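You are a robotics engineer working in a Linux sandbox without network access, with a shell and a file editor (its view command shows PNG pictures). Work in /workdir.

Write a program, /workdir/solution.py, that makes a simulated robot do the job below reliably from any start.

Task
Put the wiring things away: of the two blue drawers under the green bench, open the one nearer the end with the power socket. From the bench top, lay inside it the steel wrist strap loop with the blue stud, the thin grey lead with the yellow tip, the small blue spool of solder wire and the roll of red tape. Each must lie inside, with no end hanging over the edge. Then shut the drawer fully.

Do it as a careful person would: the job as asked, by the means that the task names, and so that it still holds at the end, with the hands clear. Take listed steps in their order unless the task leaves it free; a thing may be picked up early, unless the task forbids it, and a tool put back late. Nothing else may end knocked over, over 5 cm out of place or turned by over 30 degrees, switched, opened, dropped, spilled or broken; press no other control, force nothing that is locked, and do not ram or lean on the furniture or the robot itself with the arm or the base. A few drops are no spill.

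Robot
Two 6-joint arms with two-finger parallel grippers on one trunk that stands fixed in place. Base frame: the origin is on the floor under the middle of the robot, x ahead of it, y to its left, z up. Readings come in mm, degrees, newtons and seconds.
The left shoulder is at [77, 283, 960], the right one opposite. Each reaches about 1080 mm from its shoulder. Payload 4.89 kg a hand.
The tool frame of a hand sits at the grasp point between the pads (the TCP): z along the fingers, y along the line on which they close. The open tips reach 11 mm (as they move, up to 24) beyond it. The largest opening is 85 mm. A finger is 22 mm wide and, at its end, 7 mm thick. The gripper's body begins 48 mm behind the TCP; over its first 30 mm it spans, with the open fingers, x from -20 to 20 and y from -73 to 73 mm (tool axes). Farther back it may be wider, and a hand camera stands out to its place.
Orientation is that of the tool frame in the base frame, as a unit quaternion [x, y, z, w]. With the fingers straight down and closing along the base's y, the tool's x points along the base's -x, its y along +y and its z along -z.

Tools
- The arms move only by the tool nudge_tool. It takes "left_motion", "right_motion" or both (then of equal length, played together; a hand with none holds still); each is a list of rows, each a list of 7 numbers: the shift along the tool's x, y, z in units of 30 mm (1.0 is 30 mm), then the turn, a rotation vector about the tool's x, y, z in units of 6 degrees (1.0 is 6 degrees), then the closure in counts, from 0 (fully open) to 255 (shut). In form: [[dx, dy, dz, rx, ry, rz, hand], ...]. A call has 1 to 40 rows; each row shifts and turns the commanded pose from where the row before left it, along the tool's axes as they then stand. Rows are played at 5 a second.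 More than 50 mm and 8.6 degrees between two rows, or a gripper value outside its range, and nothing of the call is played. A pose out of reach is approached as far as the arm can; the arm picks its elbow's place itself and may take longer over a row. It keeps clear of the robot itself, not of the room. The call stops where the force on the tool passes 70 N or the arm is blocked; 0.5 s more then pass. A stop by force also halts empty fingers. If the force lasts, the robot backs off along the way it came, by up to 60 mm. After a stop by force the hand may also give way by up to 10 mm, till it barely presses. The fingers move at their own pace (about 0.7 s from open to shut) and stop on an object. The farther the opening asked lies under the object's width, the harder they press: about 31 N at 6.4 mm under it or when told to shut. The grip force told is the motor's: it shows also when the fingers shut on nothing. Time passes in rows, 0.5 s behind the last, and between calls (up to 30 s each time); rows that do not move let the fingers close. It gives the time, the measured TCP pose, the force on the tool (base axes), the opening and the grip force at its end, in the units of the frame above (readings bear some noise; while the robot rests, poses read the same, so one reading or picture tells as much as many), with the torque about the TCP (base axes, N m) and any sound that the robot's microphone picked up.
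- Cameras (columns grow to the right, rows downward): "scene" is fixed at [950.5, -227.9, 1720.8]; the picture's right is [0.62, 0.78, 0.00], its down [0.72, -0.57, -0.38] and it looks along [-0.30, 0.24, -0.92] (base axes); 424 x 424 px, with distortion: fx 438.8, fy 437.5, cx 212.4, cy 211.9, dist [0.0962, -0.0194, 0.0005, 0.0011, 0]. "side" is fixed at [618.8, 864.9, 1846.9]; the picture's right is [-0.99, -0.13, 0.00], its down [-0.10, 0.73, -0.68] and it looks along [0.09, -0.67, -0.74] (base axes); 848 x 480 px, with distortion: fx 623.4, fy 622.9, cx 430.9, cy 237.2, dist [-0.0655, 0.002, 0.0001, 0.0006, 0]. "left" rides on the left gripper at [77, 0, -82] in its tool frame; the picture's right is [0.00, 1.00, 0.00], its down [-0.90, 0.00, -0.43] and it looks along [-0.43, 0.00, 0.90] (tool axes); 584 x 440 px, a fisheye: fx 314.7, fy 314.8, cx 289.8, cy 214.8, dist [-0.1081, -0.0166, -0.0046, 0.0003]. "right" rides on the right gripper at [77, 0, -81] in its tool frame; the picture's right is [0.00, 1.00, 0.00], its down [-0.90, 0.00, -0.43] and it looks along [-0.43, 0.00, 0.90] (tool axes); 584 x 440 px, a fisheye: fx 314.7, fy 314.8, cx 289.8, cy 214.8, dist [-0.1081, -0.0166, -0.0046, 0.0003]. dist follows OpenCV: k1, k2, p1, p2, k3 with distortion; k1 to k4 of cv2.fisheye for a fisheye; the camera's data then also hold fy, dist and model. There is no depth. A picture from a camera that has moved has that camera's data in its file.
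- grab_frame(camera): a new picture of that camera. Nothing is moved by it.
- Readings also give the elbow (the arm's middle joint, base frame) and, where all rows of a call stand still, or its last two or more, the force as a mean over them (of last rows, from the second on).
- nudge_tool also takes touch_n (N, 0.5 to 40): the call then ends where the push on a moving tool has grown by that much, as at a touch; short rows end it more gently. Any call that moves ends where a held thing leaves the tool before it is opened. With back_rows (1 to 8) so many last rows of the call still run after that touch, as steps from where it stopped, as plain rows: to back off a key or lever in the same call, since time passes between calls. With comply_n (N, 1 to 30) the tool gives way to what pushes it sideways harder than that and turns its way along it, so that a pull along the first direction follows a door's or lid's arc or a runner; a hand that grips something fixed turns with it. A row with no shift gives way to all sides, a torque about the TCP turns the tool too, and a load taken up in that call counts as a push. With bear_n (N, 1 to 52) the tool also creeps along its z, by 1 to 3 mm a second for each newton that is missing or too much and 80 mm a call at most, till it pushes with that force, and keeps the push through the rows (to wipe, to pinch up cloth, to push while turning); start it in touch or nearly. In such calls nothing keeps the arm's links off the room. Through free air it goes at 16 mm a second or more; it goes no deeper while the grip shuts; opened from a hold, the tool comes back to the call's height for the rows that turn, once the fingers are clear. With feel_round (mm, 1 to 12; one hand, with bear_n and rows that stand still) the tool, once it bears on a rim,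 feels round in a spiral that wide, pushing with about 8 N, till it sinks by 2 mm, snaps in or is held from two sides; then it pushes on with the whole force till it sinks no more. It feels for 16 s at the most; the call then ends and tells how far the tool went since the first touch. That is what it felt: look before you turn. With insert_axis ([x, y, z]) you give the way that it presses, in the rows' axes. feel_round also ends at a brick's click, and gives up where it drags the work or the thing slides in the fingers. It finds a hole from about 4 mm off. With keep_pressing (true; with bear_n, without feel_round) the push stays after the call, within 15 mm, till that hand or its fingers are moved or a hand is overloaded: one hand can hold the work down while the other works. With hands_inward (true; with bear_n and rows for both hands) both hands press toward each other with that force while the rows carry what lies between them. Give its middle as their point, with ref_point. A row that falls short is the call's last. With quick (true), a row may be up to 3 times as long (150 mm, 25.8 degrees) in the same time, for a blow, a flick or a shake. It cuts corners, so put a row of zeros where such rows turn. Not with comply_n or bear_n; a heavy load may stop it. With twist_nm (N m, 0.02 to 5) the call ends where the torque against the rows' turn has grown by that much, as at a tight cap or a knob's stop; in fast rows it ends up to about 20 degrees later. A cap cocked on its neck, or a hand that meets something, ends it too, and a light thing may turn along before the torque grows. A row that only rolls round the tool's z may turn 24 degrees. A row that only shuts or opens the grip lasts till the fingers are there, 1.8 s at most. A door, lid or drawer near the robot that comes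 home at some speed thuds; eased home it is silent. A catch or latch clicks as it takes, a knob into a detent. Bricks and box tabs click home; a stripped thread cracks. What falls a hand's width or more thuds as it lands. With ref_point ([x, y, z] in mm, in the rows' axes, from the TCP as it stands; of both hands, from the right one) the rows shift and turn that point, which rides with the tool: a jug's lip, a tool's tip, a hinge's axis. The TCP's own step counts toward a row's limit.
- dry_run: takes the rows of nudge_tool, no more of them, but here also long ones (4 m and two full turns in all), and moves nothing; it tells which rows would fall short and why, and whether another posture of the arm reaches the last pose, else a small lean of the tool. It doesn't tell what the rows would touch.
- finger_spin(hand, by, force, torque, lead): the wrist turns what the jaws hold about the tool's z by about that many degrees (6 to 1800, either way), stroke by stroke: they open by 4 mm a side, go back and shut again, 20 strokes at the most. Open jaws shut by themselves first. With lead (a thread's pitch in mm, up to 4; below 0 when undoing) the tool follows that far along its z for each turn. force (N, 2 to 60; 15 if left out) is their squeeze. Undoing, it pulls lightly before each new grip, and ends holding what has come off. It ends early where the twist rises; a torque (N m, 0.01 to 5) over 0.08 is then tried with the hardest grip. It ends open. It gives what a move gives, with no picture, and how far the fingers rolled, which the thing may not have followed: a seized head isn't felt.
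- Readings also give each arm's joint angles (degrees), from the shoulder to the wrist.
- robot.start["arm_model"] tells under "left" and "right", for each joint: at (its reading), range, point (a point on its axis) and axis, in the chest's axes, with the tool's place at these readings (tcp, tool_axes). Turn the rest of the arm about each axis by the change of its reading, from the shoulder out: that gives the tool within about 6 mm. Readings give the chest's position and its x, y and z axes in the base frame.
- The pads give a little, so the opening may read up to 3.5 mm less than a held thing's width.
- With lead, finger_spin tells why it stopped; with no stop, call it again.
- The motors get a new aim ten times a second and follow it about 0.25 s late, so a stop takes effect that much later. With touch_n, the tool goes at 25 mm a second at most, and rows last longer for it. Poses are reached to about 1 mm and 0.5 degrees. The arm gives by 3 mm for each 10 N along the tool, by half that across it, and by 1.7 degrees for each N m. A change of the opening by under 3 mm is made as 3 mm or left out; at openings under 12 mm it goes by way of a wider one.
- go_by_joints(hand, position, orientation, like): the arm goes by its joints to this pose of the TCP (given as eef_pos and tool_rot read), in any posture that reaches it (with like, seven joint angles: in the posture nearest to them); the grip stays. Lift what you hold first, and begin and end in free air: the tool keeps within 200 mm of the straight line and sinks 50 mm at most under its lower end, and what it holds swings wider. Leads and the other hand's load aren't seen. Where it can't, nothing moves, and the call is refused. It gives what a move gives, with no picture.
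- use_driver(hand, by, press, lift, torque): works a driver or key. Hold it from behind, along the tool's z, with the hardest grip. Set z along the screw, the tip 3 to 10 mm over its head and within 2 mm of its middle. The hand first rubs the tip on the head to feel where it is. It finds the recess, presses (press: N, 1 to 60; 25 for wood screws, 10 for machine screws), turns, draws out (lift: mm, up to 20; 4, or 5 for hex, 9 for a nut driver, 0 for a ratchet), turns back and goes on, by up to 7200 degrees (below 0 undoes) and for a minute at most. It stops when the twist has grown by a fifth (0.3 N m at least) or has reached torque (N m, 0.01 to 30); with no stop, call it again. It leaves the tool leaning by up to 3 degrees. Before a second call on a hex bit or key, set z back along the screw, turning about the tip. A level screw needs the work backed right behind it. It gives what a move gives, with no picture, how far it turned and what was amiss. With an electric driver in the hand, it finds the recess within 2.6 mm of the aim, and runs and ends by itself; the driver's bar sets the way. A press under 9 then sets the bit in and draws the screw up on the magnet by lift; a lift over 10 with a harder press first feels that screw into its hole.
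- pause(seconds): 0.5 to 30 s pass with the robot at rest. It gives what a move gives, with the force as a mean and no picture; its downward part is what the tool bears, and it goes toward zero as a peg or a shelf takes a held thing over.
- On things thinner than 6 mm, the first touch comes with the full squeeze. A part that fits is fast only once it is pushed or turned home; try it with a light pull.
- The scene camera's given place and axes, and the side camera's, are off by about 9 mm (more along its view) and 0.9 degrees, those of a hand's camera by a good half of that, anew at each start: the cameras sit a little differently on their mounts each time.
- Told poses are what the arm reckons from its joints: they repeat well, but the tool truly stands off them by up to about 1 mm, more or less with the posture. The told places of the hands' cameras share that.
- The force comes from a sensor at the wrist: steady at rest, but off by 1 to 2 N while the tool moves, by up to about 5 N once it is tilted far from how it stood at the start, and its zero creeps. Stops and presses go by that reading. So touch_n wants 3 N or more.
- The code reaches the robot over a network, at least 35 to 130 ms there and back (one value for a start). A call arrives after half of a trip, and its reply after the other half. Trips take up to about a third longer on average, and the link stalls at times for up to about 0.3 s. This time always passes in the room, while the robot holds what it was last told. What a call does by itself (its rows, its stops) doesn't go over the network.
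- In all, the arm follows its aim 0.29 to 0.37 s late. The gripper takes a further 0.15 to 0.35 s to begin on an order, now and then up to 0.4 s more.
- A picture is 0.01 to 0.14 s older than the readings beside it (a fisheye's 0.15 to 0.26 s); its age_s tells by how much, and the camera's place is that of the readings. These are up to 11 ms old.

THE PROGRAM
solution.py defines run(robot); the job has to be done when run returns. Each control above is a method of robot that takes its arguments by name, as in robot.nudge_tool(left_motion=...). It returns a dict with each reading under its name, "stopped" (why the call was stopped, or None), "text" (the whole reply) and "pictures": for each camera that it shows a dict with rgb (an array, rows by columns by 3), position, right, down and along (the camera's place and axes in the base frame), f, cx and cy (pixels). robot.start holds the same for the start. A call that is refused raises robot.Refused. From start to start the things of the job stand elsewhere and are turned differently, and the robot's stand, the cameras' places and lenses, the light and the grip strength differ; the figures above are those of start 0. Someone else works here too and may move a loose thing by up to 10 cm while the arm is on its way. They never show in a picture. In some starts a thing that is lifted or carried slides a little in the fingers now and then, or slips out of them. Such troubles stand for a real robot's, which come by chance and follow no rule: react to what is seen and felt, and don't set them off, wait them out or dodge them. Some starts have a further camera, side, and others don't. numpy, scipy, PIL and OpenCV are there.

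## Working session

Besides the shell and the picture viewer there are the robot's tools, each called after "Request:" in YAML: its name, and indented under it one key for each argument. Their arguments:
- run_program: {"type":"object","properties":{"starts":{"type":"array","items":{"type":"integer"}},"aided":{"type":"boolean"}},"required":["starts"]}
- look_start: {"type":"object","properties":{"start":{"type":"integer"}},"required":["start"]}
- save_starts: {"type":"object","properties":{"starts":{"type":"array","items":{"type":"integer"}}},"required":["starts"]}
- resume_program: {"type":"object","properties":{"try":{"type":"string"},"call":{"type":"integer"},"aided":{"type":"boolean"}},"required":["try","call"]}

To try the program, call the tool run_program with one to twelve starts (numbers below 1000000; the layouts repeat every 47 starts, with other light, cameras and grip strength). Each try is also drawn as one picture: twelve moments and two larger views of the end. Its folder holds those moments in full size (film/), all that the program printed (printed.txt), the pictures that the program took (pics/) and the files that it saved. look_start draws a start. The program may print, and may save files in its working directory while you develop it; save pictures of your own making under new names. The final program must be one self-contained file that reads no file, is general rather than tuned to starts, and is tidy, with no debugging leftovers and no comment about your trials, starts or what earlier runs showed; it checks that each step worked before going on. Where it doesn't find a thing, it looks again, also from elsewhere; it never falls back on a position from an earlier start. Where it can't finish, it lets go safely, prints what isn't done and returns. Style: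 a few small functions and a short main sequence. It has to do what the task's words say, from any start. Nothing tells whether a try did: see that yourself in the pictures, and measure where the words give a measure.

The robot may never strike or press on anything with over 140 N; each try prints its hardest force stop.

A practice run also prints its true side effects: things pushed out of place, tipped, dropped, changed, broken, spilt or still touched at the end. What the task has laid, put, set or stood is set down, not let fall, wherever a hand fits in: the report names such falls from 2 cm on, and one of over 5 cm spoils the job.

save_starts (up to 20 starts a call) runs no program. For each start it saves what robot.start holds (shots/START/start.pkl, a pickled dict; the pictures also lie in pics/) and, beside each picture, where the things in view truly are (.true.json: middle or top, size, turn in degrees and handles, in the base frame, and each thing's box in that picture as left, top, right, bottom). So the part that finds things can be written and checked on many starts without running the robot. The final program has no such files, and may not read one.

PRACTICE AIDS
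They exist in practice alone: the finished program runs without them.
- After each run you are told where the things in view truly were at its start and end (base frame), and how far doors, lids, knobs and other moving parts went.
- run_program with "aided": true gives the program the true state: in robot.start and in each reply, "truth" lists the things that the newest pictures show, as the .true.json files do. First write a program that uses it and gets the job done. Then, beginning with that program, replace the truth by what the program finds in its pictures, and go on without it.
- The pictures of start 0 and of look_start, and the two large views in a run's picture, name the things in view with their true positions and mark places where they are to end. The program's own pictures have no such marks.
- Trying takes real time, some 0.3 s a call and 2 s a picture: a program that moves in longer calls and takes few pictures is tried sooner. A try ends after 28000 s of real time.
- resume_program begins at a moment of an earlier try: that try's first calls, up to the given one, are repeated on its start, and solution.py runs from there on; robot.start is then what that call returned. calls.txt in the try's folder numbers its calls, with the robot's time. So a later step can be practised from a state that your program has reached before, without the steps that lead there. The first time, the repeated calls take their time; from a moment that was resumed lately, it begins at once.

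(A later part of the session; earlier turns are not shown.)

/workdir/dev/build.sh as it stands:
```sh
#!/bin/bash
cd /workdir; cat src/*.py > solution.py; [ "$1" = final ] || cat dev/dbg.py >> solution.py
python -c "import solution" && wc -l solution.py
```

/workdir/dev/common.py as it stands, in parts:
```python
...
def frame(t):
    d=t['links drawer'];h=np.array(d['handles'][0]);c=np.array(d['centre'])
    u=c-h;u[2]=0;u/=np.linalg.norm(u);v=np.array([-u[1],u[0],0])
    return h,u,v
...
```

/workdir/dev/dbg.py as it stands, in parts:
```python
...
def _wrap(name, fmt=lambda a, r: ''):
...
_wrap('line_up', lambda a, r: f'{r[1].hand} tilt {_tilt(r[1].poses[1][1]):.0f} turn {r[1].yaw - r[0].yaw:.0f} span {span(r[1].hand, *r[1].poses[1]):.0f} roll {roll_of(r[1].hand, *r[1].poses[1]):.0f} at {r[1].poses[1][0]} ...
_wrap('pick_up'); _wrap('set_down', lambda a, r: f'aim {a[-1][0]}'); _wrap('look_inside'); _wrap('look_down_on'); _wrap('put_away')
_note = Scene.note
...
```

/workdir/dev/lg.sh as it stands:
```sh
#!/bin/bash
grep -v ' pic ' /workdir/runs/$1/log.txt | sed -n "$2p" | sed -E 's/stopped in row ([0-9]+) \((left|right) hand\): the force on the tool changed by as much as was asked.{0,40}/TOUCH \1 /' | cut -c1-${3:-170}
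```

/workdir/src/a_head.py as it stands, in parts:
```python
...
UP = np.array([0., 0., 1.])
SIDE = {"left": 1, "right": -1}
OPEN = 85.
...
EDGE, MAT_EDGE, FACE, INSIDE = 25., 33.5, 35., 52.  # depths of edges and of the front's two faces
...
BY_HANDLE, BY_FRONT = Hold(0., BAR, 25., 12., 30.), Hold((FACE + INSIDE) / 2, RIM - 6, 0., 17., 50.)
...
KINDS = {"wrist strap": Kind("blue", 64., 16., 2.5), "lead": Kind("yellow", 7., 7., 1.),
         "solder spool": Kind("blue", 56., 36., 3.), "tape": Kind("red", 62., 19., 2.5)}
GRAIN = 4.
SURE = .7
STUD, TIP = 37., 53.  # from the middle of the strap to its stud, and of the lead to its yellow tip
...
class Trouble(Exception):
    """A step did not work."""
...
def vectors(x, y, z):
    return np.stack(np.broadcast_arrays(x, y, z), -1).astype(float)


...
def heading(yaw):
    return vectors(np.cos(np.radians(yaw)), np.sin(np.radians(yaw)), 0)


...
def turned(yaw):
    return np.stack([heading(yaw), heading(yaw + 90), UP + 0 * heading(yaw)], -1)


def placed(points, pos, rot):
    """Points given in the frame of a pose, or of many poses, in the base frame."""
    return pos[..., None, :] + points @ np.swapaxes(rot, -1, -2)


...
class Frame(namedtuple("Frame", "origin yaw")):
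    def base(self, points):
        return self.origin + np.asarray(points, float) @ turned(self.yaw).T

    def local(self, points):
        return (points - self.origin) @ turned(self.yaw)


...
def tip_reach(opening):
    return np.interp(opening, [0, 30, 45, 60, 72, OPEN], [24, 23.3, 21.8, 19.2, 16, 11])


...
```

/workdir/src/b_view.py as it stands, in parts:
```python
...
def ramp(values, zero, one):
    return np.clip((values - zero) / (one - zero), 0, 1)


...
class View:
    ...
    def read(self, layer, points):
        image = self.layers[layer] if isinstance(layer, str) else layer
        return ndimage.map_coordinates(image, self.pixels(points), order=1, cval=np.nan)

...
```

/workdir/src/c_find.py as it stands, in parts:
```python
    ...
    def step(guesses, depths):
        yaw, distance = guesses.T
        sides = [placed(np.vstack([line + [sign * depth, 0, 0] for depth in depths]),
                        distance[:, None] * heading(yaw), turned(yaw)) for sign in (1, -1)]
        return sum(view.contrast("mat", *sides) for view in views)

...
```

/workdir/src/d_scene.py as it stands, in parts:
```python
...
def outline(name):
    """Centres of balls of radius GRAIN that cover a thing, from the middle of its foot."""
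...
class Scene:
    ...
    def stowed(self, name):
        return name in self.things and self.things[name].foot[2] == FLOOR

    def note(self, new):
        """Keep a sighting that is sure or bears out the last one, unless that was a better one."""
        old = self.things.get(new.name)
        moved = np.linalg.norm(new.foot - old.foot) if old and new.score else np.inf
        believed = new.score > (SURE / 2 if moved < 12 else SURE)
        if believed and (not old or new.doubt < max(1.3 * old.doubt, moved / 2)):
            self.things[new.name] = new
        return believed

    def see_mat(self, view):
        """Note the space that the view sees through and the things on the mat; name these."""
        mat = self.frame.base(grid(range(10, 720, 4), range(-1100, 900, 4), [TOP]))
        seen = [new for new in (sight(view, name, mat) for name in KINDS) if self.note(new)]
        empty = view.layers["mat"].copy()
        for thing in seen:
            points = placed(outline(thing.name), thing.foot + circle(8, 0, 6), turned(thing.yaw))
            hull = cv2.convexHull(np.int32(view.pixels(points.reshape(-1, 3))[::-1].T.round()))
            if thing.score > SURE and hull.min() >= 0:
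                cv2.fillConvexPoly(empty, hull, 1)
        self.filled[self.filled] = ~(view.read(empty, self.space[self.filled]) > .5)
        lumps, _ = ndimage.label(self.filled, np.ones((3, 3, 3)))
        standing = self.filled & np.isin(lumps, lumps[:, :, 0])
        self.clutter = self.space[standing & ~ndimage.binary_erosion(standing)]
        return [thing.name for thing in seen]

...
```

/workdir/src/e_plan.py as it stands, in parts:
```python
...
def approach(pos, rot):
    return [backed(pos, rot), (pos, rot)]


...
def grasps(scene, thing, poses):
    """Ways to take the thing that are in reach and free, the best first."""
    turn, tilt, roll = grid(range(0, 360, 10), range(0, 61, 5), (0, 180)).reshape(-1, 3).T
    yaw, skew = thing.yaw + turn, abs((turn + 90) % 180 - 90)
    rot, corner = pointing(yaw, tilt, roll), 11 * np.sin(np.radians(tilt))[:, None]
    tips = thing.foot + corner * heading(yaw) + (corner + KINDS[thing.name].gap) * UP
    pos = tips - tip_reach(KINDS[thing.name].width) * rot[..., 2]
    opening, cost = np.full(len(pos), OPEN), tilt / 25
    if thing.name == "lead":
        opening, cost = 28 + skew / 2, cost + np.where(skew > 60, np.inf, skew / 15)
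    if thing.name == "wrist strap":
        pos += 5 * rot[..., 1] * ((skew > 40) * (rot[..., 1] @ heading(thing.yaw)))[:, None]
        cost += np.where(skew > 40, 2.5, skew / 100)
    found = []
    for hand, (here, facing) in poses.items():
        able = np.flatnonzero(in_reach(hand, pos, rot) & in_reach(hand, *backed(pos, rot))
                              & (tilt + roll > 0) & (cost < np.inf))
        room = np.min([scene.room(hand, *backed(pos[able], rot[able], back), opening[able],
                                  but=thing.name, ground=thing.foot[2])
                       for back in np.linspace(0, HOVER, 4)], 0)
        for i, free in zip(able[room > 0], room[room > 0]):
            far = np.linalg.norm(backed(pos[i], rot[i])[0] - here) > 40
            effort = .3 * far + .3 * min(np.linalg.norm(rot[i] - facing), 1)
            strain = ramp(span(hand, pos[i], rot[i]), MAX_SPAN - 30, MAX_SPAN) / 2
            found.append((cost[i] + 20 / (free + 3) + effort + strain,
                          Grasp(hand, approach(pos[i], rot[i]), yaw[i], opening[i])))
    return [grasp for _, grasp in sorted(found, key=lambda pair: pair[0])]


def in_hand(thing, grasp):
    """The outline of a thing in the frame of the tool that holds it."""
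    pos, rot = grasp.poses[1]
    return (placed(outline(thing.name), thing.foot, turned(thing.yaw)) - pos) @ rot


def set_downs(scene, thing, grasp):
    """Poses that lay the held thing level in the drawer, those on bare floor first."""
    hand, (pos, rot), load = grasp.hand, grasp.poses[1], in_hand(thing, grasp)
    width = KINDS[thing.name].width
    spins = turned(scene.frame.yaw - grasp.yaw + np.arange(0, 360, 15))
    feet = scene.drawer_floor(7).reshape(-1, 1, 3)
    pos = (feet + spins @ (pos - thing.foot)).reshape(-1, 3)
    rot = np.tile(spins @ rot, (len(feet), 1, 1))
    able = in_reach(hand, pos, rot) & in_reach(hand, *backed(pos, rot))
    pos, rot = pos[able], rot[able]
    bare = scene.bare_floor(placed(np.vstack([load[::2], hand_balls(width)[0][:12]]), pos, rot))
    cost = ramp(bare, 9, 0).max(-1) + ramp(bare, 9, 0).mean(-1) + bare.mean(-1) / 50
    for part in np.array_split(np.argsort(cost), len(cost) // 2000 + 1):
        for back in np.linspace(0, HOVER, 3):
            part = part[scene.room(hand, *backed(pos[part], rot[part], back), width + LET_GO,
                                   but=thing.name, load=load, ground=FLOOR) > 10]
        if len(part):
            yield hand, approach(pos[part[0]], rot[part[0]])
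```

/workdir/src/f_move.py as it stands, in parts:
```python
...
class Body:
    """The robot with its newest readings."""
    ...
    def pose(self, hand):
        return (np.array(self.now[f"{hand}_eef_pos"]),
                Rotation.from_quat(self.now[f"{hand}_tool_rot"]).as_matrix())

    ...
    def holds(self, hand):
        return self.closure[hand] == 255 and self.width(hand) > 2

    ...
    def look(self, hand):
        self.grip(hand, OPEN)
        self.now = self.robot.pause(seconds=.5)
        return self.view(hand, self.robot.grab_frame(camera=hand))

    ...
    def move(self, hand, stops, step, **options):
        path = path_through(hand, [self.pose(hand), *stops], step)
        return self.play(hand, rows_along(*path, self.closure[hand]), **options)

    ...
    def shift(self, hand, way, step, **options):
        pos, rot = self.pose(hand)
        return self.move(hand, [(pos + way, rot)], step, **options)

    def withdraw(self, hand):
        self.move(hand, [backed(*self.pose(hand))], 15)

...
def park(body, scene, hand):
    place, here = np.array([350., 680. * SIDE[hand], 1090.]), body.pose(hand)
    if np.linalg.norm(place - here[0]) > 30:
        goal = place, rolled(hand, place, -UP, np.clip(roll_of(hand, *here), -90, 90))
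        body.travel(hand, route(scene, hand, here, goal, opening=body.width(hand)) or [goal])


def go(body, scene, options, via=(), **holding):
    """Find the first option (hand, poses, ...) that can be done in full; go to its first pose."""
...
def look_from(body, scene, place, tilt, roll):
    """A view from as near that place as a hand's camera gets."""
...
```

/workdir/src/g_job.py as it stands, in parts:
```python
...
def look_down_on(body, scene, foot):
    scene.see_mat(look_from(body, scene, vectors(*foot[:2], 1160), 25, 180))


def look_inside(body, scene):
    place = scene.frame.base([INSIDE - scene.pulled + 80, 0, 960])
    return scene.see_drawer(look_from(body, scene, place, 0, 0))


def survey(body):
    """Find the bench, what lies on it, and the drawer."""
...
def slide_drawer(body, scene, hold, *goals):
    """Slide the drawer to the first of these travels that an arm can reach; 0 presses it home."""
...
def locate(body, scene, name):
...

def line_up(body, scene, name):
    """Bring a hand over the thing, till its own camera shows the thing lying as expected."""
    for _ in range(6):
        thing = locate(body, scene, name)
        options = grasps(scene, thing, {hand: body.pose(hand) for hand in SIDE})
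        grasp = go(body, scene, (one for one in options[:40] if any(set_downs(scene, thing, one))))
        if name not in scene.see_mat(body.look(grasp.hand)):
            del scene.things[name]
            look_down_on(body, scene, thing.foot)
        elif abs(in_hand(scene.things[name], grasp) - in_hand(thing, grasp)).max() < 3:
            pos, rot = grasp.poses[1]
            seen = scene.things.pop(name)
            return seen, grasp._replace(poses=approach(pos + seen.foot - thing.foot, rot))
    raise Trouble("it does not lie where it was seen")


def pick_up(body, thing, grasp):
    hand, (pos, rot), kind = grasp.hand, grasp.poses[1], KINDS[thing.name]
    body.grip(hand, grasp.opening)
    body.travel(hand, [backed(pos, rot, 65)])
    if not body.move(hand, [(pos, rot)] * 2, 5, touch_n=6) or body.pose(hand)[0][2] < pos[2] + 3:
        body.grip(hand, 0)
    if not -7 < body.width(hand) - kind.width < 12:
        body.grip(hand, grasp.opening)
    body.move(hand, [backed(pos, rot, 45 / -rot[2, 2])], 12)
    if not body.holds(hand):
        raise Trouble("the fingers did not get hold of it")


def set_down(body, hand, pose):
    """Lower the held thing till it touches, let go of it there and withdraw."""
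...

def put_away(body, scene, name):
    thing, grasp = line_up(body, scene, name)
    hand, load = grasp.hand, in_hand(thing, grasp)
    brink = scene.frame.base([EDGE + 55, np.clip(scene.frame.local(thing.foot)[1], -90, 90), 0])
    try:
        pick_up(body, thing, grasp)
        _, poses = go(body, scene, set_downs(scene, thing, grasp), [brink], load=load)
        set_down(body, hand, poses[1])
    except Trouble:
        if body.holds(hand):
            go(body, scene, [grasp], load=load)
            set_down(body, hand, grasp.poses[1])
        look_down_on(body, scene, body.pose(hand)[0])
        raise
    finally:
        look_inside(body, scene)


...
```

View /tmp/a.png

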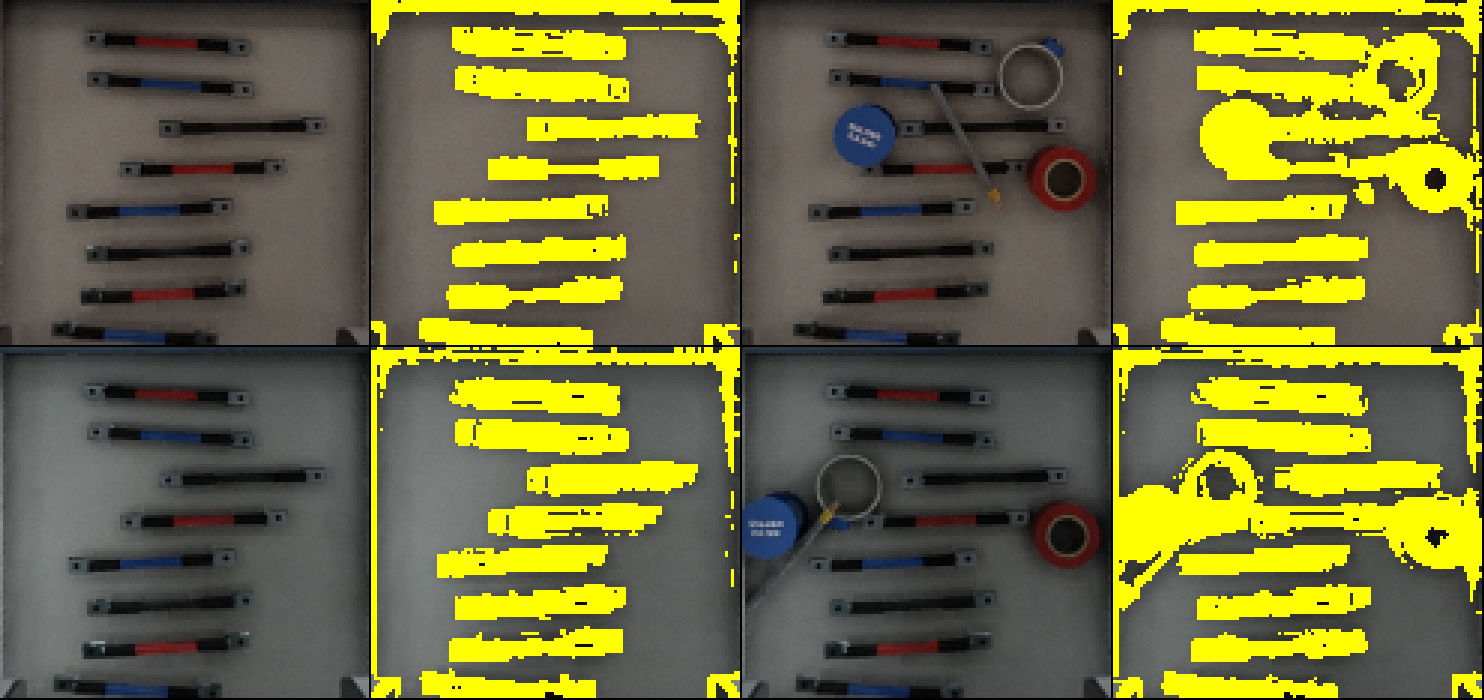

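```bash
cd /workdir && python - <<'E'
s=open('src/a_head.py').read().replace("SURE = .7","SURE = .6");open('src/a_head.py','w').write(s)
s=open('src/d_scene.py').read().replace("thing.score > SURE and","thing.score > .7 and").replace("(SURE / 2 if moved","(.35 if moved");open('src/d_scene.py','w').write(s)
s=open('src/e_plan.py').read()
s=s.replace("ramp(bare, 9, 0).max(-1) + ramp(bare, 9, 0).mean(-1)","ramp(bare, 7, 0).max(-1) + ramp(bare, 7, 0).mean(-1)")
s=s.replace('''        opening, cost = 28 + skew / 2, cost + np.where(skew > 60, np.inf, skew / 15)
''','''        opening = np.where(skew * tilt > 700, OPEN, 28 + skew / 2)
        cost += np.where(skew > 70, np.inf, skew / 15 + skew * tilt / 1000)
''')
s=s.replace('''    """The outline of a thing in the frame of the tool that holds it."""
    pos, rot = grasp.poses[1]
    return (placed(outline(thing.name), thing.foot, turned(thing.yaw)) - pos) @ rot''','''    """The outline of a thing in the frame of the tool; the jaws turn the lead straight."""
    (pos, rot), yaw = grasp.poses[1], grasp.yaw if thing.name == "lead" else thing.yaw
    return (placed(outline(thing.name), thing.foot, turned(yaw)) - pos) @ rot''')
open('src/e_plan.py','w').write(s)
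s=open('src/g_job.py').read()
s=s.replace("    scene.see_mat(look_from(body, scene, vectors(","    return scene.see_mat(look_from(body, scene, vectors(")
a=s.index('def line_up');b=s.index('def pick_up')
s=s[:a]+'''def draw_round(body, grasp):
    """Leaning fingers ride over a lead that lies across them, so one draws its end nearer."""
    (pos, rot), pull = grasp.poses[1], -heading(grasp.yaw)
    lower = (tip_reach(0) - tip_reach(OPEN)) * rot[2, 2] * UP
    body.move(grasp.hand, [(pos + lower, rot)], 5, touch_n=6)
    body.shift(grasp.hand, 70 * pull, 5, touch_n=6)
    body.withdraw(grasp.hand)


def line_up(body, scene, name):
    """Bring a hand over the thing, till its own camera shows the thing lying as expected."""
    for _ in range(8):
        thing = locate(body, scene, name)
        options = grasps(scene, thing, {hand: body.pose(hand) for hand in SIDE})
        grasp = go(body, scene, (one for one in options[:40] if any(set_downs(scene, thing, one))))
        if name not in scene.see_mat(body.look(grasp.hand)):
            del scene.things[name]
            look_down_on(body, scene, thing.foot)
            continue
        seen, (pos, rot) = scene.things[name], grasp.poses[1]
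        if np.linalg.norm(seen.foot - thing.foot) < 5 and heading(seen.yaw - thing.yaw)[0] > .99:
            grasp = grasp._replace(poses=approach(pos + seen.foot - thing.foot, rot))
            del scene.things[name]
            if name != "lead" or grasp.opening < OPEN:
                return seen, grasp
            draw_round(body, grasp)
            scene.see_mat(body.look(grasp.hand))
    raise Trouble("it does not lie where it was seen")


'''+s[b:]
a=s.index('def put_away')
s=s[:a]+'''def carry(body, scene, thing, grasp):
    """Take the thing to the drawer by way of the bench's edge above it, or else put it back."""
    hand, load = grasp.hand, in_hand(thing, grasp)
    brink = scene.frame.base([EDGE + 55, np.clip(scene.frame.local(thing.foot)[1], -90, 90), 0])
    try:
        pick_up(body, thing, grasp)
        _, poses = go(body, scene, set_downs(scene, thing, grasp), [brink], load=load)
        set_down(body, hand, poses[1])
    except Trouble:
        if body.holds(hand):
            go(body, scene, [grasp], load=load)
            set_down(body, hand, grasp.poses[1])
        if thing.name in look_down_on(body, scene, body.pose(hand)[0]):
            raise


def put_away(body, scene, name):
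    if not scene.stowed(name):
        carry(body, scene, *line_up(body, scene, name))
        if name not in look_inside(body, scene):
            raise Trouble("it does not lie in the drawer")


def tried(step, *arguments):
    """Do a step, again if it does not work; tell whether it did."""
    for _ in range(3):
        try:
            step(*arguments)
            return True
        except Trouble as trouble:
            print(f"{step.__name__.replace('_', ' ')}", *arguments[2:], "-", trouble)
    return False


def open_drawer(body, scene):
    if scene.pulled < 120:
        slide_drawer(body, scene, BY_HANDLE, 150, 135)
    slide_drawer(body, scene, BY_FRONT, 345, 315, 285, 255)
    look_inside(body, scene)


def shut_drawer(body, scene):
    if scene.pulled > 150:
        slide_drawer(body, scene, BY_FRONT, 125)
    slide_drawer(body, scene, BY_HANDLE, 0)


def run(robot):
    body = Body(robot)
    scene = survey(body)
    if tried(open_drawer, body, scene):
        for name in 2 * list(KINDS):
            tried(put_away, body, scene, name)
    tried(shut_drawer, body, scene)
    for hand in SIDE:
        park(body, scene, hand)
'''
open('src/g_job.py','w').write(s)
s=open('dev/dbg.py').read().replace("_wrap('pick_up');","_wrap('pick_up'); _wrap('draw_round');");open('dev/dbg.py','w').write(s)
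E
grep -n "lower = " -B3 -A5 src/g_job.py
```

```text
85-def draw_round(body, grasp):
86-    """Leaning fingers ride over a lead that lies across them, so one draws its end nearer."""
87-    (pos, rot), pull = grasp.poses[1], -heading(grasp.yaw)
88:    lower = (tip_reach(0) - tip_reach(OPEN)) * rot[2, 2] * UP
89-    body.move(grasp.hand, [(pos + lower, rot)], 5, touch_n=6)
90-    body.shift(grasp.hand, 70 * pull, 5, touch_n=6)
91-    body.withdraw(grasp.hand)
92-
93-
```

```bash
cd /workdir && dev/build.sh
```

```text
878 solution.py
```

Request:
run_program:
  starts: [24,2,4,6,25,28,30,34]
  aided: true

```text
start 24: the program ran to its end; ended at 1071 s after 592 calls; force stops 0; side effects: none; picture: runs/009_start24/film.png
truly, at the start (base frame, mm): links drawer middle [893.0, 216.0, 633.0], slid to 0.0 (shut 0.0, open 363.0); steel wrist band middle [957.0, -94.0, 808.0], turned -146.0 degrees; crimped lead middle [1062.0, -70.0, 804.0], turned -74.0 degrees; solder wire spool middle [768.0, -68.0, 818.0], turned 76.0 degrees; insulating tape middle [817.0, 243.0, 809.0], turned 133.0 degrees; battery link middle [766.0, 557.0, 809.0], turned -88.0 degrees; battery link middle [802.0, 553.0, 809.0], turned -83.0 degrees; heat gun switch middle [982.0, 331.0, 977.0], slid to 0.0 (shut 0.0, open 14.0); links tray middle [818.0, 562.0, 820.0], turned -86.0 degrees; battery link middle [837.0, 556.0, 809.0], turned -84.0 degrees; battery link middle [871.0, 565.0, 809.0], turned -87.0 degrees; heat gun middle [1010.0, 268.0, 885.0], turned -66.0 degrees
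truly, at the end (base frame, mm): links drawer middle [893.0, 216.0, 633.0], slid to 0.0 (shut 0.0, open 363.0); steel wrist band middle [793.0, 337.0, 613.0], turned -57.0 degrees; crimped lead middle [1026.0, -99.0, 804.0], turned -89.0 degrees; solder wire spool middle [862.0, 145.0, 623.0], turned -29.0 degrees; insulating tape middle [903.0, 351.0, 614.0], turned 33.0 degrees
truly, parts that move: links drawer slides from 0 (shut) to 363 (open) mm: 0 at the start, 0 to 342.8 on the way, 0 at the end; heat gun switch slides from 0 (shut) to 14 (open) mm: 0 at the start, 0 to 0 on the way, 0 at the end; continuity tester power switch turns from 0 (shut) to 90 (open) degrees: 0 at the start, 0 to 0 on the way, 0 at the end; continuity tester lid turns from 0 (shut) to 85 (open) degrees: -0 at the start, -0 to -0 on the way, -0 at the end; continuity tester start button slides from 0 (shut) to 4 (open) mm: -0 at the start, -0 to -0 on the way, -0 at the end
g lead - it does not lie where it was seen
g lead - it does not lie where it was seen
g lead - it does not lie where it was seen
g lead - it does not lie where it was seen
g lead - it does not lie where it was seen
g lead - it does not lie where it was seen

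start 2: the program ran to its end; ended at 453 s after 228 calls; force stops 0; side effects: none; picture: runs/009_start2/film.png
truly, at the start (base frame, mm): links drawer middle [922.0, 167.0, 633.0], slid to 0.0 (shut 0.0, open 363.0); steel wrist band middle [1057.0, -99.0, 808.0], turned 7.0 degrees; crimped lead middle [824.0, -169.0, 804.0], turned 44.0 degrees; solder wire spool middle [957.0, -236.0, 818.0], turned -46.0 degrees; insulating tape middle [765.0, 338.0, 809.0], turned 122.0 degrees; battery link middle [816.0, 515.0, 809.0], turned -91.0 degrees; battery link middle [852.0, 508.0, 809.0], turned -87.0 degrees; links tray middle [868.0, 516.0, 820.0], turned -89.0 degrees; battery link middle [887.0, 509.0, 809.0], turned -87.0 degrees; battery link middle [921.0, 516.0, 809.0], turned -90.0 degrees; heat gun switch middle [1018.0, 275.0, 977.0], slid to 0.0 (shut 0.0, open 14.0); heat gun middle [1042.0, 211.0, 885.0], turned -69.0 degrees
truly, at the end (base frame, mm): links drawer middle [922.0, 167.0, 633.0], slid to 0.0 (shut 0.0, open 363.0); steel wrist band middle [824.0, 278.0, 613.0], turned 141.0 degrees; crimped lead middle [954.0, 255.0, 612.0], turned -59.0 degrees; solder wire spool middle [886.0, 94.0, 623.0], turned 99.0 degrees; insulating tape middle [923.0, 20.0, 614.0], turned -33.0 degrees
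truly, parts that move: links drawer slides from 0 (shut) to 363 (open) mm: 0 at the start, 0 to 338.4 on the way, 0 at the end; heat gun switch slides from 0 (shut) to 14 (open) mm: 0 at the start, 0 to 0 on the way, 0 at the end; continuity tester power switch turns from 0 (shut) to 90 (open) degrees: 0 at the start, 0 to 0 on the way, 0 at the end; continuity tester lid turns from 0 (shut) to 85 (open) degrees: -0 at the start, -0 to -0 on the way, -0 at the end; continuity tester start button slides from 0 (shut) to 4 (open) mm: -0 at the start, -0 to -0 on the way, -0 at the end
g lead - the right hand did not arrive: stopped in row 8 (right hand): the held thing left the tool; the commanded pose is now the measured one
g solder spool - it does not lie in the drawer

start 4: the program ran to its end; ended at 307 s after 157 calls; force stops 0; side effects: none; picture: runs/009_start4/film.png
truly, at the start (base frame, mm): links drawer middle [845.0, 209.0, 633.0], slid to 0.0 (shut 0.0, open 363.0); steel wrist band middle [799.0, 96.0, 808.0], turned 17.0 degrees; crimped lead middle [782.0, -18.0, 804.0], turned -131.0 degrees; solder wire spool middle [1047.0, 77.0, 818.0], turned -164.0 degrees; insulating tape middle [838.0, 368.0, 809.0], turned -160.0 degrees; battery link middle [732.0, 555.0, 809.0], turned -90.0 degrees; battery link middle [767.0, 549.0, 809.0], turned -85.0 degrees; links tray middle [784.0, 557.0, 820.0], turned -88.0 degrees; battery link middle [802.0, 551.0, 809.0], turned -86.0 degrees; battery link middle [837.0, 559.0, 809.0], turned -89.0 degrees; heat gun switch middle [938.0, 320.0, 977.0], slid to 0.0 (shut 0.0, open 14.0)
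truly, at the end (base frame, mm): links drawer middle [845.0, 209.0, 633.0], slid to 0.0 (shut 0.0, open 363.0); steel wrist band middle [743.0, 313.0, 613.0], turned 166.0 degrees; crimped lead middle [870.0, 97.0, 609.0], turned -42.0 degrees; solder wire spool middle [1109.0, 128.0, 818.0], turned -167.0 degrees; insulating tape middle [853.0, 343.0, 614.0], turned 3.0 degrees
truly, parts that move: links drawer slides from 0 (shut) to 363 (open) mm: 0 at the start, 0 to 338.6 on the way, 0 at the end; heat gun switch slides from 0 (shut) to 14 (open) mm: 0 at the start, 0 to 0 on the way, 0 at the end; continuity tester power switch turns from 0 (shut) to 90 (open) degrees: 0 at the start, 0 to 0 on the way, 0 at the end; continuity tester lid turns from 0 (shut) to 85 (open) degrees: -0 at the start, -0 to -0 on the way, -0 at the end; continuity tester start button slides from 0 (shut) to 4 (open) mm: -0 at the start, -0 to -0 on the way, -0 at the end
g solder spool - no free way within reach
g solder spool - no free way within reach
g solder spool - no free way within reach
g solder spool - no free way within reach
g solder spool - no free way within reach
g solder spool - no free way within reach

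start 6: the program ran to its end; ended at 339 s after 172 calls; force stops 0; side effects: none; picture: runs/009_start6/film.png
truly, at the start (base frame, mm): links drawer middle [879.0, 200.0, 633.0], slid to 0.0 (shut 0.0, open 363.0); steel wrist band middle [832.0, 119.0, 808.0], turned 0.0 degrees; crimped lead middle [892.0, -153.0, 804.0], turned -88.0 degrees; solder wire spool middle [823.0, -133.0, 818.0], turned -134.0 degrees; insulating tape middle [755.0, 325.0, 809.0], turned -64.0 degrees; battery link middle [753.0, 542.0, 809.0], turned -88.0 degrees; battery link middle [788.0, 537.0, 809.0], turned -83.0 degrees; links tray middle [805.0, 546.0, 820.0], turned -86.0 degrees; battery link middle [823.0, 540.0, 809.0], turned -84.0 degrees; battery link middle [858.0, 549.0, 809.0], turned -87.0 degrees; heat gun switch middle [968.0, 315.0, 977.0], slid to 0.0 (shut 0.0, open 14.0); heat gun middle [996.0, 252.0, 885.0], turned -66.0 degrees
truly, at the end (base frame, mm): links drawer middle [879.0, 200.0, 633.0], slid to 0.0 (shut 0.0, open 363.0); steel wrist band middle [774.0, 309.0, 613.0], turned 149.0 degrees; crimped lead middle [896.0, 313.0, 609.0], turned -54.0 degrees; solder wire spool middle [923.0, 352.0, 623.0], turned 140.0 degrees; insulating tape middle [890.0, 96.0, 614.0], turned 84.0 degrees
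truly, parts that move: links drawer slides from 0 (shut) to 363 (open) mm: 0 at the start, 0 to 338.8 on the way, 0 at the end; heat gun switch slides from 0 (shut) to 14 (open) mm: 0 at the start, 0 to 0 on the way, 0 at the end; continuity tester power switch turns from 0 (shut) to 90 (open) degrees: 0 at the start, 0 to 0 on the way, 0 at the end; continuity tester lid turns from 0 (shut) to 85 (open) degrees: -0 at the start, -0 to -0 on the way, -0 at the end; continuity tester start button slides from 0 (shut) to 4 (open) mm: -0 at the start, -0 to -0 on the way, -0 at the end

start 25: the program ran to its end; ended at 37 s after 20 calls; force stops 0; side effects: none; picture: runs/009_start25/film.png
truly, at the start (base frame, mm): links drawer middle [621.0, -576.0, 633.0], slid to 0.0 (shut 0.0, open 363.0); steel wrist band middle [455.0, -605.0, 808.0], turned -163.0 degrees; crimped lead middle [316.0, -647.0, 804.0], turned -141.0 degrees; solder wire spool middle [693.0, -841.0, 818.0], turned -142.0 degrees; insulating tape middle [626.0, -364.0, 809.0], turned -57.0 degrees; heat gun switch middle [766.0, -582.0, 977.0], slid to 0.0 (shut 0.0, open 14.0); heat gun middle [732.0, -641.0, 885.0], turned -120.0 degrees; continuity tester power switch middle [555.0, -956.0, 846.0], turned to 0.0 degrees (shut 0.0, open 90.0)
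truly, at the end (base frame, mm): links drawer middle [621.0, -576.0, 633.0], slid to 0.0 (shut 0.0, open 363.0); steel wrist band middle [455.0, -605.0, 808.0], turned -163.0 degrees; crimped lead middle [316.0, -647.0, 804.0], turned -141.0 degrees; solder wire spool middle [693.0, -841.0, 818.0], turned -142.0 degrees; insulating tape middle [626.0, -364.0, 809.0], turned -57.0 degrees; loose-sleeved battery link middle [297.0, -968.0, 805.0], turned -140.0 degrees; continuity tester power switch middle [555.0, -956.0, 846.0], turned to 0.0 degrees (shut 0.0, open 90.0); heat gun middle [732.0, -641.0, 885.0], turned -120.0 degrees; heat gun switch middle [766.0, -582.0, 977.0], slid to 0.0 (shut 0.0, open 14.0); continuity tester start button middle [475.0, -1032.0, 852.0], slid to -0.0 (shut 0.0, open 4.0); loose-sleeved battery link middle [342.0, -1021.0, 805.0], turned -140.0 degrees
truly, parts that move: links drawer slides from 0 (shut) to 363 (open) mm: 0 at the start, 0 to 0 on the way, 0 at the end; heat gun switch slides from 0 (shut) to 14 (open) mm: 0 at the start, 0 to 0 on the way, 0 at the end; continuity tester power switch turns from 0 (shut) to 90 (open) degrees: 0 at the start, 0 to 0 on the way, 0 at the end; continuity tester start button slides from 0 (shut) to 4 (open) mm: -0 at the start, -0 to -0 on the way, -0 at the end
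^^^^^^^^^^^^^^^^^^^^^^^^^^^^^^^^^^^^^^^^^^^^^^^^^^^
  File "solution.py", line 628, in look_from
    hand, _ = go(body, scene, [(hand, [within_reach(hand, *pose)]) for hand in hands])
              ~~^^^^^^^^^^^^^^^^^^^^^^^^^^^^^^^^^^^^^^^^^^^^^^^^^^^^^^^^^^^^^^^^^^^^^^
  File "solution.py", line 619, in go
    raise Trouble("no free way within reach")
<run_path>.Trouble: no free way within reach

start 28: the program ran to its end; ended at 300 s after 170 calls; force stops 0; side effects: none; picture: runs/009_start28/film.png
truly, at the start (base frame, mm): links drawer middle [956.0, -493.0, 633.0], slid to 0.0 (shut 0.0, open 363.0); steel wrist band middle [666.0, -653.0, 808.0], turned -36.0 degrees; crimped lead middle [840.0, -720.0, 804.0], turned -162.0 degrees; solder wire spool middle [902.0, -932.0, 818.0], turned 20.0 degrees; insulating tape middle [706.0, -557.0, 809.0], turned -169.0 degrees
truly, at the end (base frame, mm): links drawer middle [956.0, -493.0, 633.0], slid to -0.0 (shut 0.0, open 363.0); steel wrist band middle [948.0, -345.0, 613.0], turned 103.0 degrees; crimped lead middle [1043.0, -424.0, 609.0], turned -98.0 degrees; solder wire spool middle [947.0, -662.0, 623.0], turned -24.0 degrees; insulating tape middle [874.0, -551.0, 614.0], turned 117.0 degrees
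truly, parts that move: links drawer slides from 0 (shut) to 363 (open) mm: 0 at the start, 0 to 337.5 on the way, -0 at the end; heat gun switch slides from 0 (shut) to 14 (open) mm: 0 at the start, 0 to 0 on the way, 0 at the end; continuity tester power switch turns from 0 (shut) to 90 (open) degrees: 0 at the start, 0 to 0 on the way, 0 at the end; continuity tester lid turns from 0 (shut) to 85 (open) degrees: -0 at the start, -0 to -0 on the way, -0 at the end; continuity tester start button slides from 0 (shut) to 4 (open) mm: -0 at the start, -0 to -0 on the way, -0 at the end

start 30: the program ran to its end; ended at 361 s after 185 calls; force stops 0; side effects: none; picture: runs/009_start30/film.png
truly, at the start (base frame, mm): links drawer middle [876.0, 91.0, 633.0], slid to 0.0 (shut 0.0, open 363.0); steel wrist band middle [1052.0, -127.0, 808.0], turned -92.0 degrees; crimped lead middle [845.0, -143.0, 804.0], turned 10.0 degrees; solder wire spool middle [1042.0, -233.0, 818.0], turned -28.0 degrees; insulating tape middle [718.0, 19.0, 809.0], turned 13.0 degrees; heat gun switch middle [985.0, 186.0, 977.0], slid to 0.0 (shut 0.0, open 14.0); heat gun middle [1001.0, 119.0, 885.0], turned -77.0 degrees; battery link middle [817.0, 449.0, 809.0], turned -99.0 degrees; battery link middle [851.0, 438.0, 809.0], turned -94.0 degrees
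truly, at the end (base frame, mm): links drawer middle [876.0, 91.0, 633.0], slid to -0.0 (shut 0.0, open 363.0); steel wrist band middle [953.0, -60.0, 613.0], turned -144.0 degrees; crimped lead middle [860.0, 9.0, 609.0], turned 128.0 degrees; solder wire spool middle [941.0, 177.0, 623.0], turned -163.0 degrees; insulating tape middle [797.0, 208.0, 614.0], turned 73.0 degrees; mixing stick middle [659.0, -740.0, 803.0], turned -92.0 degrees
truly, parts that move: links drawer slides from 0 (shut) to 363 (open) mm: 0 at the start, 0 to 338.7 on the way, -0 at the end; heat gun switch slides from 0 (shut) to 14 (open) mm: 0 at the start, 0 to 0 on the way, 0 at the end; continuity tester power switch turns from 0 (shut) to 90 (open) degrees: 0 at the start, 0 to 0 on the way, 0 at the end; continuity tester lid turns from 0 (shut) to 85 (open) degrees: -0 at the start, -0 to -0 on the way, -0 at the end; continuity tester start button slides from 0 (shut) to 4 (open) mm: -0 at the start, -0 to -0 on the way, -0 at the end
g solder spool - the right hand did not arrive: stopped in row 10 (right hand): the held thing left the tool; the commanded pose is now the measured one

start 34: the program ran to its end; ended at 337 s after 173 calls; force stops 0; side effects: none; picture: runs/009_start34/film.png
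truly, at the start (base frame, mm): links drawer middle [873.0, 202.0, 633.0], slid to 0.0 (shut 0.0, open 363.0); steel wrist band middle [1036.0, -14.0, 808.0], turned -63.0 degrees; crimped lead middle [829.0, -57.0, 804.0], turned -72.0 degrees; solder wire spool middle [1045.0, 81.0, 818.0], turned -90.0 degrees; insulating tape middle [773.0, 350.0, 809.0], turned -33.0 degrees; battery link middle [770.0, 551.0, 809.0], turned -92.0 degrees; battery link middle [805.0, 544.0, 809.0], turned -87.0 degrees; heat gun switch middle [969.0, 310.0, 977.0], slid to 0.0 (shut 0.0, open 14.0); links tray middle [822.0, 552.0, 820.0], turned -90.0 degrees; battery link middle [840.0, 545.0, 809.0], turned -88.0 degrees; battery link middle [875.0, 551.0, 809.0], turned -91.0 degrees; heat gun middle [993.0, 245.0, 885.0], turned -70.0 degrees
truly, at the end (base frame, mm): links drawer middle [873.0, 202.0, 633.0], slid to 0.0 (shut 0.0, open 363.0); steel wrist band middle [965.0, 65.0, 613.0], turned -151.0 degrees; crimped lead middle [942.0, 290.0, 611.0], turned 165.0 degrees; solder wire spool middle [836.0, 129.0, 623.0], turned 135.0 degrees; insulating tape middle [871.0, 59.0, 614.0], turned 172.0 degrees
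truly, parts that move: links drawer slides from 0 (shut) to 363 (open) mm: 0 at the start, 0 to 341.1 on the way, 0 at the end; heat gun switch slides from 0 (shut) to 14 (open) mm: 0 at the start, 0 to 0 on the way, 0 at the end; continuity tester power switch turns from 0 (shut) to 90 (open) degrees: 0 at the start, 0 to 0 on the way, 0 at the end; continuity tester lid turns from 0 (shut) to 85 (open) degrees: -0 at the start, -0 to -0 on the way, -0 at the end; continuity tester start button slides from 0 (shut) to 4 (open) mm: -0 at the start, -0 to -0 on the way, -0 at the end
```

```bash
cd /workdir; dev/lg.sh 009_start24 '/^put_away lead/,/^put_away sold/' | grep -v 'see wrist' | head -24; echo; dev/lg.sh 009_start4 '/^put_away sold/,/^put_away tape/' | head -12; echo; dev/lg.sh 009_start25 '1,/^Trace/' 300 | grep -v see; echo;  dev/lg.sh 009_start2 '1,$' 140 | grep -B7 -A9 'held thing left' | grep -v 'see wrist'; dev/lg.sh 009_start30 '1,$' 140 | grep -m1 -B4 -A6 'held thing left'
```

```text
put_away lead
line_up lead
  #96 t180 r 22 rows g0  [1008.3 -127.5  879.4] F [-0.6 -0.8 -1.9] w 84.7 
    see lead [1063.6  -68.9  800. ] yaw 286 s1.00 d4.3 ok err [ 1.6  1.1 -4. ] tilt 0
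draw_round
  #99 t186 r 19 rows g0 {'touch_n': 6} [1055.3  -75.4  815.6] F [-1.1 -0.6 -0.8] w 84.7 
  #100 t190 r 15 rows g0 {'touch_n': 6} [1006.6 -126.2  815.7] F [-0.2 -0.1 -1.7] w 84.7 
  #101 t192 r 6 rows g0  [ 958.6 -175.7  873.8] F [-0.4 -0.9 -1.9] w 84.7 
    see lead [1026.9  -97.2  800. ] yaw 270 s1.00 d4.7 ok err [ 0.9  1.8 -4. ] tilt 0
  #105 t196 r 6 rows g0  [1000.3 -170.6  882.5] F [-0.2 -1.  -1.6] w 84.7 
    see lead [1026.3  -97.5  800. ] yaw 271 s1.00 d4.2 ok err [ 0.3  1.5 -4. ] tilt 0
draw_round
  #108 t202 r 19 rows g0 {'touch_n': 6} [1023.2 -106.6  815.9] F [-0.6 -1.1 -1.3] w 84.7 
  #109 t206 r 15 rows g0 {'touch_n': 6} [1000.  -172.7  815.8] F [ 0.2 -0.6 -1.1] w 84.7 
  #110 t208 r 6 rows g0  [ 975.9 -237.9  873.7] F [ 0.2 -0.8 -1.7] w 84.7 
    see lead [1026.5  -96.1  800. ] yaw 270 s0.97 d6.6 ok err [ 0.5  2.9 -4. ] tilt 0
  #114 t211 r 4 rows g0  [1002.4 -163.9  889. ] F [-0.2 -1.  -1.7] w 84.7 
    see lead [1026.6  -97.5  800. ] yaw 271 s1.00 d4.1 ok err [ 0.6  1.5 -4. ] tilt 0
draw_round
  #117 t218 r 20 rows g0 {'touch_n': 6} [1023.3 -106.   815.8] F [ 0.  -0.8 -1.3] w 84.7 
  #118 t221 r 15 rows g0 {'touch_n': 6} [ 999.4 -171.3  815.8] F [ 0.5 -0.7 -1.3] w 84.7 
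  #119 t223 r 6 rows g0  [ 978.4 -231.1  879.4] F [ 0.1 -1.3 -0.9] w 84.7 
    see lead [1026.5  -96.6  800. ] yaw 270 s0.99 d5.6 ok err [ 0.5  2.4 -4. ] tilt 0
  #123 t227 r 4 rows g0  [1000.9 -165.   889.2] F [ 0.  -1.3 -1.4] w 84.7 

put_away solder spool
line_up solder spool
  #112 t213 r 24 rows g0  [ 349.9 -680.7 1084.5] F [ 0.1 -0.1  0. ] w 84.7 
  #114 t222 l 39 rows g0  [972.8  80.4 882. ] F [-0.6  0.1 -0.3] w 85.1 
    see solder spool [1110.9  128.5  800. ] yaw 0 s1.00 d5.4 ok err [  1.9   0.5 -18. ] tilt 0
line_up TROUBLE no free way within reach
put_away TROUBLE no free way within reach
put_away solder spool
line_up solder spool
line_up TROUBLE no free way within reach
put_away TROUBLE no free way within reach
put_away solder spool

survey
  #1 t4 r 6 rows g0  [ 349.5 -680.9 1090.5] F [-0.3  0.7 -0.6] w 85.1 
  #3 t9 l 20 rows g0  [ 685.3 -209.5 1047.7] F [-1.   0.4 -1.8] w 85.1 
  #6 t16 l 25 rows g0  [ 345.5  677.9 1091.8] F [-0.4 -0.9 -0.7] w 85.1 
  #8 t22 r 25 rows g0  [ 905.6 -472.1 1052.9] F [-0.3  0.9  0. ] w 85.1 
  #12 t26 r 9 rows g0  [ 704.7 -637.6 1053.5] F [0.4 1.5 0.5] w 85.1 
  #16 t31 r 11 rows g0  [ 487.4 -375.7 1049.6] F [0.5 1.6 0.3] w 85.1 
  #19 t37 r 17 rows g0  [ 350.6 -679.9 1089.6] F [ 0.  -0.1  0.1] w 85.1 
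  dry left hand would fall short: row 31, 32, 33, 34, 35, 36, 37, 38, 39, 40 (row 31: the arm would meet the other arm; short by 6.0 mm and 1.0 degrees; no clear posture reaches the last pose from here; it does with the tool turned by [-14.0, 16.0, -21.0] degrees ab
survey TROUBLE no free way within reach
Traceback (most recent call last):

line_up => right tilt 0 turn 0 span 701 roll 145 at [ 824.5 -170.3  824.8] cpu 1.6
pick_up
  #96 t184 r 1 rows g171  [ 824.1 -170.3  915.1] F [ 1.   0.6 -0.1] w 28.0 
  #97 t185 r 2 rows g171  [ 824.1 -170.5  889.6] F [ 0.2  0.1 -0.3] w 28.0 
  #98 t188 r 14 rows g171 {'touch_n': 6} [ 825.  -170.6  825.1] F [0.4 0.4 0. ] w 28.0 
  #99 t190 r 1 rows g255  [ 824.9 -170.4  824.3] F [ 0.3 -0.1  0.3] w 7.2 
  #100 t192 r 4 rows g255  [ 824.7 -170.7  870.2] F [ 0.4  0.3 -0.7] w 7.2 
  #102 t194 r 40 rows g255  [ 819.  -130.1  870.2] F [ 0.7  0.4 -0.2] w 0.0 stopped in row 8 (right hand): the held thing left the tool; the
look_down_on
  #104 t202 r 36 rows g255  [ 784.1 -130.3 1053.7] F [ 0.5  0.2 -1.2] w 0.0 
  #105 t204 r 1 rows g0  [ 784.  -130.2 1053.6] F [ 0.6  0.  -0.8] w 85.2 
    see lead [ 821.2 -148.1  800. ] yaw 65 s1.00 d5.9 ok err [-0.8  0.9 -4. ] tilt 0
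put_away TROUBLE the right hand did not arrive: stopped in row 8 (right hand): the held thing left the tool; the commanded pose is now the m
put_away lead
line_up lead
  #109 t215 r 38 rows g0  [ 821.1 -147.9  914.6] F [0.5 0.3 0.4] w 85.2 
    see lead [ 822.2 -150.4  800. ] yaw 65 s0.99 d3.9 ok err [ 0.2 -1.4 -4. ] tilt 0
line_up => right tilt 0 turn 0 span 705 roll 125 at [ 822.2 -150.4  824.8] cpu 0.9
pick_up
  #112 t218 r 1 rows g171  [ 821.2 -147.9  914.5] F [0.6 0.4 0.1] w 28.5 
  #113 t219 r 2 rows g171  [ 822.5 -149.9  889.8] F [ 0.2  0.7 -0.1] w 28.5 
  #114 t223 r 14 rows g171 {'touch_n': 6} [ 822.4 -150.2  824.3] F [0.7 0.2 0.2] w 28.5 
--
    see solder spool [ 957.5 -236.5  800. ] yaw 0 s1.00 d3.8 ok err [  0.5  -0.5 -18. ] tilt 0
line_up => right tilt 5 turn 0 span 791 roll 3 at [ 956.7 -236.5  823.8] cpu 1.2
pick_up
  #133 t260 r 2 rows g0  [ 951.4 -236.3  888.3] F [ 0.8  0.9 -0.2] w 85.2 
  #134 t264 r 14 rows g0 {'touch_n': 6} [ 957.1 -236.2  823.9] F [0.8 1.  0.3] w 85.2 
  #135 t266 r 1 rows g255  [ 957.  -236.3  824. ] F [0.8 1.5 0.2] w 55.5 
  #136 t268 r 4 rows g255  [ 952.9 -235.8  868.2] F [ 0.4  0.3 -3.5] w 55.5 
  #138 t272 r 33 rows g255  [838.6 -19.3 868.9] F [ 0.5  0.2 -0.5] w 5.2 stopped in row 12 (right hand): the held thing left the tool; the c
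  #140 t275 r 12 rows g255  [ 948.5 -236.9  913.1] F [ 0.3  1.2 -0.2] w 0.0 
set_down right
  #141 t276 r 3 rows g255  [ 956.8 -235.9  848.5] F [ 0.4  0.2 -0.4] w 0.0 
  #142 t279 r 10 rows g255 {'touch_n': 4} [ 956.1 -236.5  824.8] F [0.3 0.8 0.9] w 0.0 TOUCH 10 
  #143 t280 r 1 rows g219  [ 956.2 -236.5  825.2] F [ 0.6 -0.1  0.9] w 12.0 
  #144 t282 r 7 rows g219  [ 948.9 -236.2  914. ] F [ 0.2  0.5 -0.3] w 12.0 
set_down => aim [ 956.7 -236.5  823.8] cpu 0.0
look_down_on
  #146 t288 r 24 rows g219  [ 914.  -237.4 1053.4] F [ 0.2  0.5 -0.9] w 12.0 
  #115 t219 r 2 rows g0  [1000.8 -225.1  878.7] F [-0.8  1.   1.5] w 85.2 
  #116 t223 r 14 rows g0 {'touch_n': 6} [1037.9 -231.8  825.1] F [-0.8  1.4  0.5] w 85.2 
  #117 t225 r 1 rows g255  [1037.8 -231.8  825.3] F [-1.6  1.2  0.9] w 55.7 
  #118 t227 r 5 rows g255  [1005.9 -226.7  870.1] F [-0.7  1.2 -0.9] w 55.7 
  #120 t230 r 35 rows g255  [ 869. -106.  871.] F [-0.1  0.8 -1.2] w 0.5 stopped in row 10 (right hand): the held thing left the tool; the c
look_down_on
  #122 t235 r 18 rows g255  [ 835. -102. 1053.] F [0.  0.9 0.5] w 0.0 
  #123 t236 r 1 rows g0  [ 835. -102. 1053.] F [-0.1  1.1  0.7] w 85.2 
    see solder spool [ 885.5 -178.   800. ] yaw 0 s1.00 d6.3 ok err [  0.5   1.  -18. ] tilt 0
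put_away TROUBLE the right hand did not arrive: stopped in row 10 (right hand): the held thing left the tool; the commanded pose is now the 
put_away solder spool
```

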